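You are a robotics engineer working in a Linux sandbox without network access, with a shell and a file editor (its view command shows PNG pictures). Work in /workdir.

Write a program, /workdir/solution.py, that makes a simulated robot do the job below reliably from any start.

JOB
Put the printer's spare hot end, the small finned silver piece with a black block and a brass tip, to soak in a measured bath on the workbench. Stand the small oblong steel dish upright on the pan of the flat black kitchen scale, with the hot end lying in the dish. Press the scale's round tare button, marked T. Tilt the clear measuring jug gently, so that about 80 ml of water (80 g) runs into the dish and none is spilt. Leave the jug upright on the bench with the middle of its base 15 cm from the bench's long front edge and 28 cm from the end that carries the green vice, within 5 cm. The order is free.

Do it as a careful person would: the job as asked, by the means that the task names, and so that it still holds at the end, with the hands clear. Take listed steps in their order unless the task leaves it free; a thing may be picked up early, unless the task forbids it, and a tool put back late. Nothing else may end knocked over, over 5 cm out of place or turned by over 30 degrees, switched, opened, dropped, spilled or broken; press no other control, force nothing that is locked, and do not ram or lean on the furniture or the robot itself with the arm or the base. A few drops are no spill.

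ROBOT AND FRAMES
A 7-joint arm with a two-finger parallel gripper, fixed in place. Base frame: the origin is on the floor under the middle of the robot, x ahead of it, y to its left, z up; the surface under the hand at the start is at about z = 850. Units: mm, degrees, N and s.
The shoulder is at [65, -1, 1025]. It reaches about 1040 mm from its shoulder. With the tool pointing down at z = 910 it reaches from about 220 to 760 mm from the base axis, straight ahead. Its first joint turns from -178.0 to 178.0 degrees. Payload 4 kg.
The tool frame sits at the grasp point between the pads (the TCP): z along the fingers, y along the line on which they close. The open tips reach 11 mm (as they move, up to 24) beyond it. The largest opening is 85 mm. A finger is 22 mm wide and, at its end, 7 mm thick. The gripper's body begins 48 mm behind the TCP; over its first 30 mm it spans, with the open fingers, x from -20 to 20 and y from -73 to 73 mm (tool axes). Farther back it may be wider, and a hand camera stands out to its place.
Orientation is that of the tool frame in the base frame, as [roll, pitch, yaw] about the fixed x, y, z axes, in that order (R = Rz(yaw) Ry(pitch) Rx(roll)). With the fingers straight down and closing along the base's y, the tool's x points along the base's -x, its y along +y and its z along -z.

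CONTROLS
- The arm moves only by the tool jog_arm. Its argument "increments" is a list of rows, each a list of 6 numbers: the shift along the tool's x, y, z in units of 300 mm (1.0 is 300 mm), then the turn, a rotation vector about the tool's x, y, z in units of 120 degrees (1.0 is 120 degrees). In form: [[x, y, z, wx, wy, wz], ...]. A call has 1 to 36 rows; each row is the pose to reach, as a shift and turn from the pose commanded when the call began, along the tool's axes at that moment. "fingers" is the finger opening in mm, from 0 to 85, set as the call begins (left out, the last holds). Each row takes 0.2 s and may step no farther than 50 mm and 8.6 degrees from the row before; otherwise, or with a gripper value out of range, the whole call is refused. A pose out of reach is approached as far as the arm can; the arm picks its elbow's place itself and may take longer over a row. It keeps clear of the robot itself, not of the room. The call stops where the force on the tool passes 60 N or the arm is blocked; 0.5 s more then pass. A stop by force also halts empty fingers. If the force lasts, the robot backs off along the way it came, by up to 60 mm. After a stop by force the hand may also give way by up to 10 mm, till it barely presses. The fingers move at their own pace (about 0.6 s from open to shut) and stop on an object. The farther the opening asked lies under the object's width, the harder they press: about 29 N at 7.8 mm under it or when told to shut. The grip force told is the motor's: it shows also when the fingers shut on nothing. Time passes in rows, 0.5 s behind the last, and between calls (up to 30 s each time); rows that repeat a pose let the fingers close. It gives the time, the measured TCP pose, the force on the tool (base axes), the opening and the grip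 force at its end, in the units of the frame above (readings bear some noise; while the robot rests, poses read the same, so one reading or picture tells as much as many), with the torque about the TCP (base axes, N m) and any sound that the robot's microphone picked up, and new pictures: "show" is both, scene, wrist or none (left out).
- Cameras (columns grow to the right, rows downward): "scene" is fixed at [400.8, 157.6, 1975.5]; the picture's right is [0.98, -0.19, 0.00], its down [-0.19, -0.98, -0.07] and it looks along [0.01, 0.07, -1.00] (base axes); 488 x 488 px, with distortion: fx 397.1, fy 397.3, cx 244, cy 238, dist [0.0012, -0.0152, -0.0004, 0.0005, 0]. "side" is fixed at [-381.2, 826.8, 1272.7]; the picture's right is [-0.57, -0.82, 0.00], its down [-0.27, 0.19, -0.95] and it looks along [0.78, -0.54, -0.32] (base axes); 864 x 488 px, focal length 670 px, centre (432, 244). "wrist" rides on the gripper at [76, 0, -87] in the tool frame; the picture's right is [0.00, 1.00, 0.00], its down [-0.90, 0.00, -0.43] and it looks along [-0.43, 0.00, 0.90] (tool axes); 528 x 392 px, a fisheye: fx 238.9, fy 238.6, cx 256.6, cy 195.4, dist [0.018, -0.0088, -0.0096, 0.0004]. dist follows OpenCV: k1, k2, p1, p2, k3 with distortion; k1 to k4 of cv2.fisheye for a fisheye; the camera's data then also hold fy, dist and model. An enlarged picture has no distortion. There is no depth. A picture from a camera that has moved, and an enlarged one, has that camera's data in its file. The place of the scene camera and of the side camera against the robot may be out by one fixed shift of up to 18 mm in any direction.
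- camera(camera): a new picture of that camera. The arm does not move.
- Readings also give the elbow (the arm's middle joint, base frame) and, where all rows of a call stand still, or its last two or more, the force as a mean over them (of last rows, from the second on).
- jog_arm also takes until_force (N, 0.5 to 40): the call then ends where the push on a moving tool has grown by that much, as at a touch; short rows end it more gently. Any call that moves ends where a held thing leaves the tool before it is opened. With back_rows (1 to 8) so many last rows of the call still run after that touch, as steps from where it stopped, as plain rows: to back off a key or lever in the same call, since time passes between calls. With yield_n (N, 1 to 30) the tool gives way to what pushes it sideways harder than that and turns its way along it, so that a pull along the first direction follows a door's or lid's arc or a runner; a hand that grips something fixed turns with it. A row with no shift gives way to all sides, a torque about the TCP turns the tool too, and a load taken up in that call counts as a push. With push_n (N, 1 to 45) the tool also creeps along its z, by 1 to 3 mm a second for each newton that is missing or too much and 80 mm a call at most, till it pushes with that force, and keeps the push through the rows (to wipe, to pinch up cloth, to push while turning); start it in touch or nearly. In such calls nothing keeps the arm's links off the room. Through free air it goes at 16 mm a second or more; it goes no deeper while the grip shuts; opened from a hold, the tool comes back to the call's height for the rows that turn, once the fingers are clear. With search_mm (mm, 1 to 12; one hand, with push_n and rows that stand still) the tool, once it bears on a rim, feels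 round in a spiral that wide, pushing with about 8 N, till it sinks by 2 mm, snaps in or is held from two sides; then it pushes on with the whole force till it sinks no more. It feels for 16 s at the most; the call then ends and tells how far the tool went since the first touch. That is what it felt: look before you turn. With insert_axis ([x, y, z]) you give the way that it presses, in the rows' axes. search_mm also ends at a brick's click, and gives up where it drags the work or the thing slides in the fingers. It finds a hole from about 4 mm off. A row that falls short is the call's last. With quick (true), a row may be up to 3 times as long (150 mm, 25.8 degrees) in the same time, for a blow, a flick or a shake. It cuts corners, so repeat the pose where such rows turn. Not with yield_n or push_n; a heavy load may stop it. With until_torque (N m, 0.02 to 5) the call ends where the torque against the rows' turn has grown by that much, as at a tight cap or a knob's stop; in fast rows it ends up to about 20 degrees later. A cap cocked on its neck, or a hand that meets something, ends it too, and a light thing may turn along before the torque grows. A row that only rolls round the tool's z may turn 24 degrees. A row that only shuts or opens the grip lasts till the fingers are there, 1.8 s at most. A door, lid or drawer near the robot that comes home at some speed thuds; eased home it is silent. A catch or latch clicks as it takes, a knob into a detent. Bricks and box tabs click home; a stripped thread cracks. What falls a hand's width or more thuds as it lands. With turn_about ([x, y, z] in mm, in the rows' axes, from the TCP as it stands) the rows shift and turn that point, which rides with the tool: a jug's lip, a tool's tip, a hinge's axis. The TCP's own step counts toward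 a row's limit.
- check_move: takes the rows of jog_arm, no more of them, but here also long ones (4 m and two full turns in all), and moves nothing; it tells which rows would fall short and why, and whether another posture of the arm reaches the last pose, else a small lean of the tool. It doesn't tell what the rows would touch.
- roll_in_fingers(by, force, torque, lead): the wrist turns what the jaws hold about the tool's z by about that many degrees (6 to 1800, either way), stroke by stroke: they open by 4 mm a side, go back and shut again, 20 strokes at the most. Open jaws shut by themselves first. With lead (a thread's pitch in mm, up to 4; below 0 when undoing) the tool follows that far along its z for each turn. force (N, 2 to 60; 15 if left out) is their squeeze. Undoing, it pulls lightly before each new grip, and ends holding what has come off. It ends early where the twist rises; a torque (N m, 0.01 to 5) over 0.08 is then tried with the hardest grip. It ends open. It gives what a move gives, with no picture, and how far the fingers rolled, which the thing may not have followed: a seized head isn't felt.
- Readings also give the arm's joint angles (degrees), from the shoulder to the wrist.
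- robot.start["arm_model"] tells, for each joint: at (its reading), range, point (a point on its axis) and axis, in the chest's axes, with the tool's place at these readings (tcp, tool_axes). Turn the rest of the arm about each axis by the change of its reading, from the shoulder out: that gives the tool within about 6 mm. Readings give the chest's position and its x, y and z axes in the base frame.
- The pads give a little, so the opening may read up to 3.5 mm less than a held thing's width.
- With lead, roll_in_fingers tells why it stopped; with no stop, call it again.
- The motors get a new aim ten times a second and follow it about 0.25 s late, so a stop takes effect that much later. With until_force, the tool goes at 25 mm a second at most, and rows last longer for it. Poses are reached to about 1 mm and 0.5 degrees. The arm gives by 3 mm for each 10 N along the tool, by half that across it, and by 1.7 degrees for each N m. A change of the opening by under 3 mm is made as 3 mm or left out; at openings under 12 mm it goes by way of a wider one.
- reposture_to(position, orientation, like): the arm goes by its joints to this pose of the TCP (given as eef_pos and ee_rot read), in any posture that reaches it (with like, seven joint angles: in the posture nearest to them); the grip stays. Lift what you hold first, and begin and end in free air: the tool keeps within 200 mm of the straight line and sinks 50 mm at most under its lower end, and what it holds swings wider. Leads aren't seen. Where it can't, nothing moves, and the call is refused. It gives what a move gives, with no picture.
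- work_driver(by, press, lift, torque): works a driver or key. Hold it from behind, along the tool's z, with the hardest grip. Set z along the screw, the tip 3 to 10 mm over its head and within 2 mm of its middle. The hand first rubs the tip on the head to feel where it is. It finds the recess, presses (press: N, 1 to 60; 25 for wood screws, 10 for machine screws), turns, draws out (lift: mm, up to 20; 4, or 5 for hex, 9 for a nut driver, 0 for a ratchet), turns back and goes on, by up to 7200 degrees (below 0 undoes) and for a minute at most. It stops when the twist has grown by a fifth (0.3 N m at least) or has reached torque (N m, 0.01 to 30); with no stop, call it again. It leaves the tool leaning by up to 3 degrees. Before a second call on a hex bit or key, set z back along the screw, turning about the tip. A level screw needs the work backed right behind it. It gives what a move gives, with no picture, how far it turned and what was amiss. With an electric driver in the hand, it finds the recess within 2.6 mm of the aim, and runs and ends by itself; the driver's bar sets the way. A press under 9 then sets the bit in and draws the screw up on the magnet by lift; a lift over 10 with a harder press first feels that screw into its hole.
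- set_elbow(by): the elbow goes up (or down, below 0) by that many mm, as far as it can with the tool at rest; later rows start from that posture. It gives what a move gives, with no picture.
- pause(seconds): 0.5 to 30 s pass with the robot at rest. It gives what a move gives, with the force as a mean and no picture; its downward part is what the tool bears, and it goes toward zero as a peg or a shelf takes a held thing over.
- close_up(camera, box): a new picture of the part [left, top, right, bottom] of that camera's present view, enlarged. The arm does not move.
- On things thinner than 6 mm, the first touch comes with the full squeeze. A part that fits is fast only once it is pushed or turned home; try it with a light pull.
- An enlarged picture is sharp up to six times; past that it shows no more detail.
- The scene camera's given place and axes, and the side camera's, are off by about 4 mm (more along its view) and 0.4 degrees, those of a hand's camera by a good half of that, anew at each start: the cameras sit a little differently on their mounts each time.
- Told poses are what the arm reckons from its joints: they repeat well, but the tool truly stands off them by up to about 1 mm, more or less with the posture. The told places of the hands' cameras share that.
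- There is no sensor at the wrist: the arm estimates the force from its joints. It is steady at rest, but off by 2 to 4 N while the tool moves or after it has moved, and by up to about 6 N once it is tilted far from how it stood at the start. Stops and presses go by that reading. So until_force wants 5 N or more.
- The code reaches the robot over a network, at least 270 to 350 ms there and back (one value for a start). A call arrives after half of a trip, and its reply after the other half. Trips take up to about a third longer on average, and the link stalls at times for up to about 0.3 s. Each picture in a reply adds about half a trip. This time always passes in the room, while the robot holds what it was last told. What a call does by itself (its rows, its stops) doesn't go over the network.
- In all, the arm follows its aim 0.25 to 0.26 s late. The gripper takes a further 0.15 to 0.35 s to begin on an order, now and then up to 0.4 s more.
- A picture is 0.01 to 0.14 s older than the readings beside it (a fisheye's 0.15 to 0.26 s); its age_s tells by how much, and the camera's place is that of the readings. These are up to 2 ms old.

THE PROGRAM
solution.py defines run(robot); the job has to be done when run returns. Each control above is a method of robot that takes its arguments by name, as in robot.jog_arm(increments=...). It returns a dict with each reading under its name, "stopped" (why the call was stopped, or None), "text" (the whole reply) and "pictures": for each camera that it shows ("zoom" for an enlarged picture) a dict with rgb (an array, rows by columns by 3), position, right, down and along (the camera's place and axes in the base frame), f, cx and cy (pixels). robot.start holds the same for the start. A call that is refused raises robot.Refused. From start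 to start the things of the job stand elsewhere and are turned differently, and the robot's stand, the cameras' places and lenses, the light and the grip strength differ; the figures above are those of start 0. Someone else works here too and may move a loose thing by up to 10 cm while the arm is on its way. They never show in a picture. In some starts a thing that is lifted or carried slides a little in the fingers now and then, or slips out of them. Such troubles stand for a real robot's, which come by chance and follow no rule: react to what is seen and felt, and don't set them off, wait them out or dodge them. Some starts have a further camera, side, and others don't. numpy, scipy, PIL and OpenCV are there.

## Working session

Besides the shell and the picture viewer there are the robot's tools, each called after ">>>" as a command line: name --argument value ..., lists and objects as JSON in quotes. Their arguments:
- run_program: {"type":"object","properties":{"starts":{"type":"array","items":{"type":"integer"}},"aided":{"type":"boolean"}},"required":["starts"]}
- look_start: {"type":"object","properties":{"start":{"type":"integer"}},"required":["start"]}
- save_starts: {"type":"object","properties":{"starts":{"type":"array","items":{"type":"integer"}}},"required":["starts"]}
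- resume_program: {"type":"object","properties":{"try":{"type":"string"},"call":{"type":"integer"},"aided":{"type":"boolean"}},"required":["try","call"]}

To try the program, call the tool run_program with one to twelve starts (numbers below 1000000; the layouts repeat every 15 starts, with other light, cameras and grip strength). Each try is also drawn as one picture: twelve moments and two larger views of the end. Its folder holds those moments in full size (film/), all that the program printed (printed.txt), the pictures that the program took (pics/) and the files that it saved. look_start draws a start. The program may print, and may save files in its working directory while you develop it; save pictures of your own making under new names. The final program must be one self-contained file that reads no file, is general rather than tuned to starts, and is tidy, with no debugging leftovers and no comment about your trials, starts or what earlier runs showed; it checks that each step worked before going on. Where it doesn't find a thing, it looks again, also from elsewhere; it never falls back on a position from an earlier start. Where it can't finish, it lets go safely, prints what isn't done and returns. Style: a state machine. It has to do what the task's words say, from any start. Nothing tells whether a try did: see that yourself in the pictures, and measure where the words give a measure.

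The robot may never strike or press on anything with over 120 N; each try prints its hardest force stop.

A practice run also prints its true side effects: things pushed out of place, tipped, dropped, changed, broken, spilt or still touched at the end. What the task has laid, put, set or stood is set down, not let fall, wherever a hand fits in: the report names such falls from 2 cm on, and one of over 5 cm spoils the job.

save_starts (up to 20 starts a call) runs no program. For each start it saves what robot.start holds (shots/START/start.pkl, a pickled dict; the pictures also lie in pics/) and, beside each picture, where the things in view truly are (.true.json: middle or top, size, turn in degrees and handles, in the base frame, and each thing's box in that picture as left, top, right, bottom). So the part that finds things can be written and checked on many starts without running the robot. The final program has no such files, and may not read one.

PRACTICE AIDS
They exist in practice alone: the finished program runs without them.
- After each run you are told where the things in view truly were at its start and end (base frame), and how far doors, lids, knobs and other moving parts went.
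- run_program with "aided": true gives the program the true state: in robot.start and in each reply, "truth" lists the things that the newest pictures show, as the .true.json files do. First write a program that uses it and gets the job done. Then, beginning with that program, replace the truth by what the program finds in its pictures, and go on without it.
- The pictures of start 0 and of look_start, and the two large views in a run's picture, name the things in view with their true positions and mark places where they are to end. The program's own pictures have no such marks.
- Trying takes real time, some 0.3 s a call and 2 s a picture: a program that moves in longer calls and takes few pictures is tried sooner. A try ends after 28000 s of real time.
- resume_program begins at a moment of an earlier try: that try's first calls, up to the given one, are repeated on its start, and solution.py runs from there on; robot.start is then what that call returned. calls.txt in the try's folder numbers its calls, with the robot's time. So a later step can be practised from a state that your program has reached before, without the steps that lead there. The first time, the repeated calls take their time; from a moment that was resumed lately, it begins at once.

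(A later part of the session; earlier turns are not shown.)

>>> run_program --starts '[0,1,2,4,7,8,12,14]' --aided true

```text
start 0: the program ran to its end; ended at 160 s after 88 calls; force stops 0; side effects: cell was pushed out of place; cell was pushed out of place; something was spilt; picture: runs/018_start0/film.png
truly, at the start (base frame, mm): spare hot end middle [525.0, 240.0, 861.0], turned -136.0 degrees; steel dish middle [622.0, 304.0, 864.0], turned -139.0 degrees; kitchen scale tare button middle [206.0, 529.0, 869.0], slid to -0.0 (shut 0.0, open 2.0); measuring jug middle [686.0, 191.0, 922.0], turned -45.0 degrees; workbench top [403.0, 346.0, 850.0], turned -135.0 degrees; kitchen scale pan top [241.0, 641.0, 868.0], turned -45.0 degrees; small bolt middle [261.0, 455.0, 854.0], turned -115.0 degrees; small bolt middle [273.0, 492.0, 854.0], turned -5.0 degrees; green circuit board middle [346.0, 467.0, 858.0], turned -135.0 degrees; blue wire end middle [315.0, 535.0, 851.0], turned -120.0 degrees; blue circuit board middle [400.0, 414.0, 858.0], turned -125.0 degrees; kitchen scale middle [228.0, 629.0, 859.0], turned -45.0 degrees; nail brush middle [453.0, 297.0, 867.0], turned -53.0 degrees
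truly, at the end (base frame, mm): spare hot end middle [234.0, 661.0, 883.0], turned -45.0 degrees; steel dish middle [247.0, 649.0, 882.0], turned -45.0 degrees; kitchen scale tare button middle [206.0, 529.0, 869.0], slid to -0.0 (shut 0.0, open 2.0); measuring jug middle [403.0, 413.0, 932.0], turned -44.0 degrees; workbench top [403.0, 346.0, 850.0], turned -135.0 degrees; kitchen scale pan top [241.0, 641.0, 868.0], turned -45.0 degrees; green circuit board middle [345.0, 468.0, 858.0], turned -136.0 degrees; blue circuit board middle [384.0, 408.0, 858.0], turned -135.0 degrees; black wire end middle [317.0, 411.0, 851.0], turned -35.0 degrees; cordless soldering iron middle [545.0, 559.0, 1029.0], turned -135.0 degrees; small bolt middle [261.0, 455.0, 854.0], turned -115.0 degrees; small bolt middle [273.0, 492.0, 854.0], turned -5.0 degrees; blue wire end middle [315.0, 535.0, 851.0], turned -120.0 degrees; yellow wire end middle [441.0, 485.0, 851.0], turned -25.0 degrees; red wire end middle [382.0, 347.0, 851.0], turned -75.0 degrees; half printed block middle [385.0, 555.0, 858.0], turned -108.0 degrees
truly, parts that move: kitchen scale tare button slides from 0 (shut) to 2 (open) mm: -0 at the start, -0 to 2 on the way, -0 at the end; hot plate dial turns from 0 (shut) to 220 (open) degrees: 0 at the start, 0 to 0 on the way, 0 at the end; dryer dial turns from 0 (shut) to 270 (open) degrees: 0 at the start, 0 to 0 on the way, 0 at the end; soldering dial turns from 0 (shut) to 220 (open) degrees: 0 at the start, 0 to 0 on the way, 0 at the end; bath dial turns from 0 (shut) to 120 (open) degrees: 0 at the start, 0 to 0 on the way, 0 at the end; sprung charger contact slides from 0 (shut) to 5 (open) mm: -0 at the start, -0 to -0 on the way, -0 at the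 end

start 1: the program ran to its end; ended at 190 s after 105 calls; force stops 0; side effects: none; picture: runs/018_start1/film.png
truly, at the start (base frame, mm): spare hot end middle [512.0, 272.0, 861.0], turned 176.0 degrees; steel dish middle [587.0, 340.0, 864.0], turned -139.0 degrees; kitchen scale tare button middle [171.0, 564.0, 869.0], slid to -0.0 (shut 0.0, open 2.0); measuring jug middle [650.0, 226.0, 922.0], turned -45.0 degrees; workbench top [368.0, 382.0, 850.0], turned -135.0 degrees; kitchen scale pan top [206.0, 677.0, 868.0], turned -45.0 degrees; small bolt middle [226.0, 490.0, 854.0], turned -115.0 degrees; small bolt middle [237.0, 527.0, 854.0], turned -5.0 degrees; green circuit board middle [311.0, 502.0, 858.0], turned -135.0 degrees; blue circuit board middle [364.0, 449.0, 858.0], turned -125.0 degrees; nail brush middle [417.0, 332.0, 867.0], turned -53.0 degrees; blue wire end middle [280.0, 570.0, 851.0], turned -120.0 degrees; half printed block middle [350.0, 591.0, 858.0], turned -108.0 degrees; green battery cell middle [479.0, 397.0, 859.0], turned -130.0 degrees; kitchen scale middle [193.0, 664.0, 859.0], turned -45.0 degrees; solder wire dispenser middle [458.0, 454.0, 858.0], turned -132.0 degrees
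truly, at the end (base frame, mm): spare hot end middle [199.0, 697.0, 883.0], turned -45.0 degrees; steel dish middle [213.0, 684.0, 882.0], turned 135.0 degrees; kitchen scale tare button middle [171.0, 564.0, 869.0], slid to -0.0 (shut 0.0, open 2.0); measuring jug middle [583.0, -31.0, 922.0], turned -45.0 degrees; workbench top [368.0, 382.0, 850.0], turned -135.0 degrees; kitchen scale pan top [206.0, 677.0, 868.0], turned -45.0 degrees; printed gear middle [636.0, 106.0, 854.0], turned -135.0 degrees; sponge middle [745.0, 7.0, 866.0]; felt applicator middle [728.0, 92.0, 872.0], turned -125.0 degrees; bed glue tin middle [788.0, 173.0, 860.0], turned -135.0 degrees; bath dial middle [752.0, 272.0, 887.0], turned to 0.0 degrees (shut 0.0, open 120.0); nail brush middle [417.0, 332.0, 867.0], turned -53.0 degrees; purple battery cell middle [514.0, 362.0, 859.0], turned -142.0 degrees
truly, parts that move: kitchen scale tare button slides from 0 (shut) to 2 (open) mm: -0 at the start, -0 to 2 on the way, -0 at the end; hot plate dial turns from 0 (shut) to 220 (open) degrees: 0 at the start, 0 to 0 on the way, 0 at the end; dryer dial turns from 0 (shut) to 270 (open) degrees: 0 at the start, 0 to 0 on the way, 0 at the end; bath dial turns from 0 (shut) to 120 (open) degrees: 0 at the start, 0 to 0 on the way, 0 at the end; soldering dial turns from 0 (shut) to 220 (open) degrees: 0 at the start, 0 to 0 on the way, 0 at the end; sprung charger contact slides from 0 (shut) to 5 (open) mm: -0 at the start, -0 to -0 on the way, -0 at the end; vice jaw slides from 0 (shut) to 80 (open) mm: -0 at the start, -0 to -0 on the way, -0 at the end

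start 2: the program ran to its end; ended at 87 s after 51 calls; force stops 0; side effects: cell was pushed out of place; hot end was dropped, not set down; picture: runs/018_start2/film.png
truly, at the start (base frame, mm): spare hot end middle [605.0, 237.0, 861.0], turned -155.0 degrees; steel dish middle [693.0, 304.0, 864.0], turned -139.0 degrees; kitchen scale tare button middle [277.0, 529.0, 869.0], slid to -0.0 (shut 0.0, open 2.0); measuring jug middle [757.0, 191.0, 922.0], turned -45.0 degrees; workbench top [474.0, 347.0, 850.0], turned -135.0 degrees; kitchen scale pan top [312.0, 641.0, 868.0], turned -45.0 degrees; nail brush middle [523.0, 297.0, 867.0], turned -53.0 degrees; blue circuit board middle [470.0, 414.0, 858.0], turned -125.0 degrees; green battery cell middle [585.0, 362.0, 859.0], turned -130.0 degrees; green circuit board middle [417.0, 467.0, 858.0], turned -135.0 degrees; small bolt middle [332.0, 455.0, 854.0], turned -115.0 degrees; purple battery cell middle [620.0, 327.0, 859.0], turned -142.0 degrees; small bolt middle [344.0, 492.0, 854.0], turned -5.0 degrees; solder wire dispenser middle [564.0, 419.0, 858.0], turned -132.0 degrees; small bolt middle [656.0, 151.0, 854.0], turned 65.0 degrees; cordless soldering iron middle [615.0, 559.0, 1029.0], turned -135.0 degrees
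truly, at the end (base frame, mm): spare hot end middle [640.0, 385.0, 861.0], turned -20.0 degrees; steel dish middle [318.0, 649.0, 882.0], turned -45.0 degrees; kitchen scale tare button middle [277.0, 529.0, 869.0], slid to -0.0 (shut 0.0, open 2.0); measuring jug middle [757.0, 191.0, 922.0], turned -45.0 degrees; workbench top [474.0, 347.0, 850.0], turned -135.0 degrees; kitchen scale pan top [312.0, 641.0, 868.0], turned -45.0 degrees; nail brush middle [523.0, 297.0, 867.0], turned -53.0 degrees; purple battery cell middle [620.0, 327.0, 859.0], turned -142.0 degrees; small bolt middle [656.0, 151.0, 854.0], turned 65.0 degrees; green battery cell middle [540.0, 399.0, 859.0], turned -133.0 degrees; blue circuit board middle [470.0, 414.0, 858.0], turned -125.0 degrees; solder wire dispenser middle [550.0, 436.0, 858.0], turned -151.0 degrees; printed gear middle [742.0, 71.0, 854.0], turned -135.0 degrees; cell charger middle [714.0, 431.0, 866.0], turned -135.0 degrees; soldering dial middle [591.0, 498.0, 886.0], turned to 0.0 degrees (shut 0.0, open 220.0); bath dial middle [858.0, 236.0, 887.0], turned to 0.0 degrees (shut 0.0, open 120.0)
truly, parts that move: kitchen scale tare button slides from 0 (shut) to 2 (open) mm: -0 at the start, -0 to -0 on the way, -0 at the end; soldering dial turns from 0 (shut) to 220 (open) degrees: 0 at the start, 0 to 0 on the way, 0 at the end; dryer dial turns from 0 (shut) to 270 (open) degrees: 0 at the start, 0 to 0 on the way, 0 at the end; hot plate dial turns from 0 (shut) to 220 (open) degrees: 0 at the start, 0 to 0 on the way, 0 at the end; bath dial turns from 0 (shut) to 120 (open) degrees: 0 at the start, 0 to 0 on the way, 0 at the end; sprung charger contact slides from 0 (shut) to 5 (open) mm: -0 at the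 start, -0 to -0 on the way, -0 at the end

start 4: the program ran to its end; ended at 140 s after 75 calls; force stops 0; side effects: none; picture: runs/018_start4/film.png
truly, at the start (base frame, mm): spare hot end middle [633.0, 232.0, 861.0], turned -105.0 degrees; steel dish middle [555.0, 138.0, 864.0], turned 164.0 degrees; kitchen scale tare button middle [277.0, 529.0, 869.0], slid to -0.0 (shut 0.0, open 2.0); measuring jug middle [757.0, 191.0, 922.0], turned -45.0 degrees; workbench top [474.0, 347.0, 850.0], turned -135.0 degrees; kitchen scale pan top [312.0, 641.0, 868.0], turned -45.0 degrees; small bolt middle [332.0, 455.0, 854.0], turned -115.0 degrees; green circuit board middle [417.0, 467.0, 858.0], turned -135.0 degrees; blue circuit board middle [470.0, 414.0, 858.0], turned -125.0 degrees; nail brush middle [523.0, 297.0, 867.0], turned -53.0 degrees; kitchen scale middle [299.0, 629.0, 859.0], turned -45.0 degrees; half printed block middle [456.0, 555.0, 858.0], turned -108.0 degrees
truly, at the end (base frame, mm): spare hot end middle [643.0, 233.0, 861.0], turned -101.0 degrees; steel dish middle [317.0, 646.0, 882.0], turned -45.0 degrees; kitchen scale tare button middle [277.0, 529.0, 869.0], slid to -0.0 (shut 0.0, open 2.0); measuring jug middle [757.0, 191.0, 922.0], turned -45.0 degrees; workbench top [474.0, 347.0, 850.0], turned -135.0 degrees; kitchen scale pan top [312.0, 641.0, 868.0], turned -45.0 degrees; small bolt middle [656.0, 151.0, 854.0], turned 65.0 degrees; printed gear middle [742.0, 71.0, 854.0], turned -135.0 degrees; purple battery cell middle [620.0, 327.0, 859.0], turned -142.0 degrees; nail brush middle [523.0, 297.0, 867.0], turned -53.0 degrees; bath dial middle [858.0, 236.0, 887.0], turned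 to 0.0 degrees (shut 0.0, open 120.0); felt applicator middle [834.0, 57.0, 872.0], turned -125.0 degrees; green battery cell middle [585.0, 362.0, 859.0], turned -130.0 degrees; bed glue tin middle [894.0, 138.0, 860.0], turned -135.0 degrees; ultrasonic bath middle [896.0, 330.0, 912.0], turned -135.0 degrees; cell charger middle [714.0, 431.0, 866.0], turned -135.0 degrees
truly, parts that move: kitchen scale tare button slides from 0 (shut) to 2 (open) mm: -0 at the start, -0 to 2 on the way, -0 at the end; dryer dial turns from 0 (shut) to 270 (open) degrees: 0 at the start, 0 to 0 on the way, 0 at the end; hot plate dial turns from 0 (shut) to 220 (open) degrees: 0 at the start, 0 to 0 on the way, 0 at the end; bath dial turns from 0 (shut) to 120 (open) degrees: 0 at the start, 0 to 0 on the way, 0 at the end; soldering dial turns from 0 (shut) to 220 (open) degrees: 0 at the start, 0 to 0 on the way, 0 at the end

start 7: the program ran to its end; ended at 203 s after 105 calls; force stops 0; side effects: none; picture: runs/018_start7/film.png
truly, at the start (base frame, mm): spare hot end middle [527.0, 267.0, 861.0], turned -105.0 degrees; steel dish middle [433.0, 166.0, 864.0], turned 114.0 degrees; kitchen scale tare button middle [171.0, 564.0, 869.0], slid to -0.0 (shut 0.0, open 2.0); measuring jug middle [650.0, 226.0, 922.0], turned -45.0 degrees; workbench top [368.0, 382.0, 850.0], turned -135.0 degrees; kitchen scale pan top [206.0, 677.0, 868.0], turned -45.0 degrees; nail brush middle [417.0, 332.0, 867.0], turned -53.0 degrees; small bolt middle [550.0, 187.0, 854.0], turned 65.0 degrees; purple battery cell middle [514.0, 362.0, 859.0], turned -142.0 degrees; green battery cell middle [479.0, 397.0, 859.0], turned -130.0 degrees; printed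 gear middle [636.0, 106.0, 854.0], turned -135.0 degrees; blue circuit board middle [364.0, 449.0, 858.0], turned -125.0 degrees; solder wire dispenser middle [458.0, 454.0, 858.0], turned -132.0 degrees; black wire end middle [282.0, 446.0, 851.0], turned -35.0 degrees; felt applicator middle [728.0, 92.0, 872.0], turned -125.0 degrees; bath dial middle [752.0, 272.0, 887.0], turned to 0.0 degrees (shut 0.0, open 120.0)
truly, at the end (base frame, mm): spare hot end middle [535.0, 268.0, 861.0], turned -102.0 degrees; steel dish middle [214.0, 686.0, 882.0], turned 135.0 degrees; kitchen scale tare button middle [171.0, 564.0, 869.0], slid to -0.0 (shut 0.0, open 2.0); measuring jug middle [582.0, -32.0, 922.0], turned -46.0 degrees; workbench top [368.0, 382.0, 850.0], turned -135.0 degrees; kitchen scale pan top [206.0, 677.0, 868.0], turned -45.0 degrees; printed gear middle [636.0, 106.0, 854.0], turned -135.0 degrees; sponge middle [745.0, 7.0, 866.0]; small bolt middle [550.0, 187.0, 854.0], turned 65.0 degrees; felt applicator middle [728.0, 92.0, 872.0], turned -125.0 degrees; bed glue tin middle [788.0, 173.0, 860.0], turned -135.0 degrees; bath dial middle [752.0, 272.0, 887.0], turned to 0.0 degrees (shut 0.0, open 120.0); nail brush middle [417.0, 332.0, 867.0], turned -53.0 degrees; purple battery cell middle [514.0, 362.0, 859.0], turned -142.0 degrees
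truly, parts that move: kitchen scale tare button slides from 0 (shut) to 2 (open) mm: -0 at the start, -0 to 2 on the way, -0 at the end; bath dial turns from 0 (shut) to 120 (open) degrees: 0 at the start, 0 to 0 on the way, 0 at the end; hot plate dial turns from 0 (shut) to 220 (open) degrees: 0 at the start, 0 to 0 on the way, 0 at the end; dryer dial turns from 0 (shut) to 270 (open) degrees: 0 at the start, 0 to 0 on the way, 0 at the end; soldering dial turns from 0 (shut) to 220 (open) degrees: 0 at the start, 0 to 0 on the way, 0 at the end; vice jaw slides from 0 (shut) to 80 (open) mm: -0 at the start, -0 to -0 on the way, -0 at the end

start 8: the program ran to its end; ended at 149 s after 80 calls; force stops 0; side effects: none; picture: runs/018_start8/film.png
truly, at the start (base frame, mm): spare hot end middle [599.0, 203.0, 861.0], turned 35.0 degrees; steel dish middle [513.0, 106.0, 864.0], turned -128.0 degrees; kitchen scale tare button middle [242.0, 494.0, 869.0], slid to -0.0 (shut 0.0, open 2.0); measuring jug middle [721.0, 156.0, 922.0], turned -45.0 degrees; workbench top [438.0, 311.0, 850.0], turned -135.0 degrees; kitchen scale pan top [276.0, 606.0, 868.0], turned -45.0 degrees; green circuit board middle [382.0, 431.0, 858.0], turned -135.0 degrees; kitchen scale middle [264.0, 593.0, 859.0], turned -45.0 degrees; blue circuit board middle [435.0, 378.0, 858.0], turned -125.0 degrees
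truly, at the end (base frame, mm): spare hot end middle [604.0, 198.0, 861.0], turned 33.0 degrees; steel dish middle [285.0, 615.0, 882.0], turned -45.0 degrees; kitchen scale tare button middle [242.0, 494.0, 869.0], slid to -0.0 (shut 0.0, open 2.0); measuring jug middle [721.0, 156.0, 922.0], turned -45.0 degrees; workbench top [438.0, 311.0, 850.0], turned -135.0 degrees; kitchen scale pan top [276.0, 606.0, 868.0], turned -45.0 degrees; small bolt middle [620.0, 116.0, 854.0], turned 65.0 degrees; printed gear middle [707.0, 35.0, 854.0], turned -135.0 degrees; bath dial middle [823.0, 201.0, 887.0], turned to 0.0 degrees (shut 0.0, open 120.0); purple battery cell middle [584.0, 291.0, 859.0], turned -142.0 degrees; nail brush middle [488.0, 262.0, 867.0], turned -53.0 degrees; felt applicator middle [799.0, 21.0, 872.0], turned -125.0 degrees; green battery cell middle [549.0, 327.0, 859.0], turned -130.0 degrees; bed glue tin middle [859.0, 103.0, 860.0], turned -135.0 degrees; ultrasonic bath middle [860.0, 295.0, 912.0], turned -135.0 degrees; cell charger middle [679.0, 396.0, 866.0], turned -135.0 degrees
truly, parts that move: kitchen scale tare button slides from 0 (shut) to 2 (open) mm: -0 at the start, -0 to 2 on the way, -0 at the end; dryer dial turns from 0 (shut) to 270 (open) degrees: 0 at the start, 0 to 0 on the way, 0 at the end; hot plate dial turns from 0 (shut) to 220 (open) degrees: 0 at the start, 0 to 0 on the way, 0 at the end; soldering dial turns from 0 (shut) to 220 (open) degrees: 0 at the start, 0 to 0 on the way, 0 at the end; bath dial turns from 0 (shut) to 120 (open) degrees: 0 at the start, 0 to 0 on the way, 0 at the end; dryer lid turns from 0 (shut) to 100 (open) degrees: -0 at the start, -0 to -0 on the way, -0 at the end;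 sprung charger contact slides from 0 (shut) to 5 (open) mm: -0 at the start, -0 to -0 on the way, -0 at the end

start 12: the program ran to its end; ended at 94 s after 51 calls; force stops 0; side effects: none; picture: runs/018_start12/film.png
truly, at the start (base frame, mm): spare hot end middle [525.0, 282.0, 861.0], turned -100.0 degrees; steel dish middle [373.0, 263.0, 864.0], turned -50.0 degrees; kitchen scale tare button middle [171.0, 564.0, 869.0], slid to -0.0 (shut 0.0, open 2.0); measuring jug middle [651.0, 226.0, 922.0], turned -45.0 degrees; workbench top [368.0, 382.0, 850.0], turned -135.0 degrees; kitchen scale pan top [206.0, 677.0, 868.0], turned -45.0 degrees; nail brush middle [417.0, 332.0, 867.0], turned -53.0 degrees; blue circuit board middle [364.0, 449.0, 858.0], turned -125.0 degrees; green circuit board middle [311.0, 502.0, 858.0], turned -135.0 degrees; green battery cell middle [479.0, 397.0, 859.0], turned -130.0 degrees; purple battery cell middle [514.0, 362.0, 859.0], turned -142.0 degrees; cordless soldering iron middle [509.0, 594.0, 1029.0], turned -135.0 degrees; solder wire dispenser middle [458.0, 454.0, 858.0], turned -132.0 degrees; half printed block middle [350.0, 590.0, 858.0], turned -108.0 degrees; soldering dial middle [485.0, 533.0, 886.0], turned to 0.0 degrees (shut 0.0, open 220.0)
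truly, at the end (base frame, mm): spare hot end middle [533.0, 283.0, 861.0], turned -98.0 degrees; steel dish middle [433.0, 207.0, 864.0], turned -50.0 degrees; kitchen scale tare button middle [171.0, 564.0, 869.0], slid to -0.0 (shut 0.0, open 2.0); measuring jug middle [651.0, 226.0, 922.0], turned -45.0 degrees; workbench top [368.0, 382.0, 850.0], turned -135.0 degrees; kitchen scale pan top [206.0, 677.0, 868.0], turned -45.0 degrees; small bolt middle [550.0, 187.0, 854.0], turned 65.0 degrees; purple battery cell middle [514.0, 362.0, 859.0], turned -142.0 degrees; nail brush middle [417.0, 332.0, 867.0], turned -53.0 degrees; green battery cell middle [479.0, 397.0, 859.0], turned -130.0 degrees; printed gear middle [636.0, 106.0, 854.0], turned -135.0 degrees; red wire end middle [346.0, 383.0, 851.0], turned -75.0 degrees; solder wire dispenser middle [458.0, 454.0, 858.0], turned -132.0 degrees; cell charger middle [608.0, 467.0, 866.0], turned -135.0 degrees; bath dial middle [752.0, 271.0, 887.0], turned to 0.0 degrees (shut 0.0, open 120.0); blue circuit board middle [364.0, 449.0, 858.0], turned -125.0 degrees
truly, parts that move: kitchen scale tare button slides from 0 (shut) to 2 (open) mm: -0 at the start, -0 to -0 on the way, -0 at the end; soldering dial turns from 0 (shut) to 220 (open) degrees: 0 at the start, 0 to 0 on the way, 0 at the end; hot plate dial turns from 0 (shut) to 220 (open) degrees: 0 at the start, 0 to 0 on the way, 0 at the end; dryer dial turns from 0 (shut) to 270 (open) degrees: 0 at the start, 0 to 0 on the way, 0 at the end; bath dial turns from 0 (shut) to 120 (open) degrees: 0 at the start, 0 to 0 on the way, 0 at the end

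start 14: the program ran to its end; ended at 195 s after 102 calls; force stops 0; side effects: none; picture: runs/018_start14/film.png
truly, at the start (base frame, mm): spare hot end middle [536.0, 231.0, 861.0], turned -149.0 degrees; steel dish middle [622.0, 304.0, 864.0], turned -139.0 degrees; kitchen scale tare button middle [206.0, 529.0, 869.0], slid to -0.0 (shut 0.0, open 2.0); measuring jug middle [686.0, 191.0, 922.0], turned -45.0 degrees; workbench top [403.0, 347.0, 850.0], turned -135.0 degrees; kitchen scale pan top [241.0, 641.0, 868.0], turned -45.0 degrees; printed gear middle [672.0, 71.0, 854.0], turned -135.0 degrees
truly, at the end (base frame, mm): spare hot end middle [234.0, 661.0, 883.0], turned -44.0 degrees; steel dish middle [248.0, 649.0, 882.0], turned -45.0 degrees; kitchen scale tare button middle [206.0, 529.0, 869.0], slid to -0.0 (shut 0.0, open 2.0); measuring jug middle [617.0, -65.0, 922.0], turned -45.0 degrees; workbench top [403.0, 347.0, 850.0], turned -135.0 degrees; kitchen scale pan top [241.0, 641.0, 868.0], turned -45.0 degrees; printed gear middle [672.0, 71.0, 854.0], turned -135.0 degrees; sponge middle [781.0, -28.0, 866.0]; felt applicator middle [764.0, 57.0, 872.0], turned -125.0 degrees; bed glue tin middle [824.0, 138.0, 860.0], turned -135.0 degrees; bath dial middle [788.0, 236.0, 887.0], turned to 0.0 degrees (shut 0.0, open 120.0); nail brush middle [452.0, 297.0, 867.0], turned -53.0 degrees; purple battery cell middle [549.0, 327.0, 859.0], turned -142.0 degrees
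truly, parts that move: kitchen scale tare button slides from 0 (shut) to 2 (open) mm: -0 at the start, -0 to 2 on the way, -0 at the end; bath dial turns from 0 (shut) to 120 (open) degrees: 0 at the start, 0 to 0 on the way, 0 at the end; soldering dial turns from 0 (shut) to 220 (open) degrees: 0 at the start, 0 to 0 on the way, 0 at the end; hot plate dial turns from 0 (shut) to 220 (open) degrees: 0 at the start, 0 to 0 on the way, 0 at the end; sprung charger contact slides from 0 (shut) to 5 (open) mm: -0 at the start, -0 to -0 on the way, -0 at the end; dryer dial turns from 0 (shut) to 270 (open) degrees: 0 at the start, 0 to 0 on the way, 0 at the end; vice jaw slides from 0 (shut) to 80 (open) mm: -0 at the start, -0 to -0 on the way, -0 at the end
```

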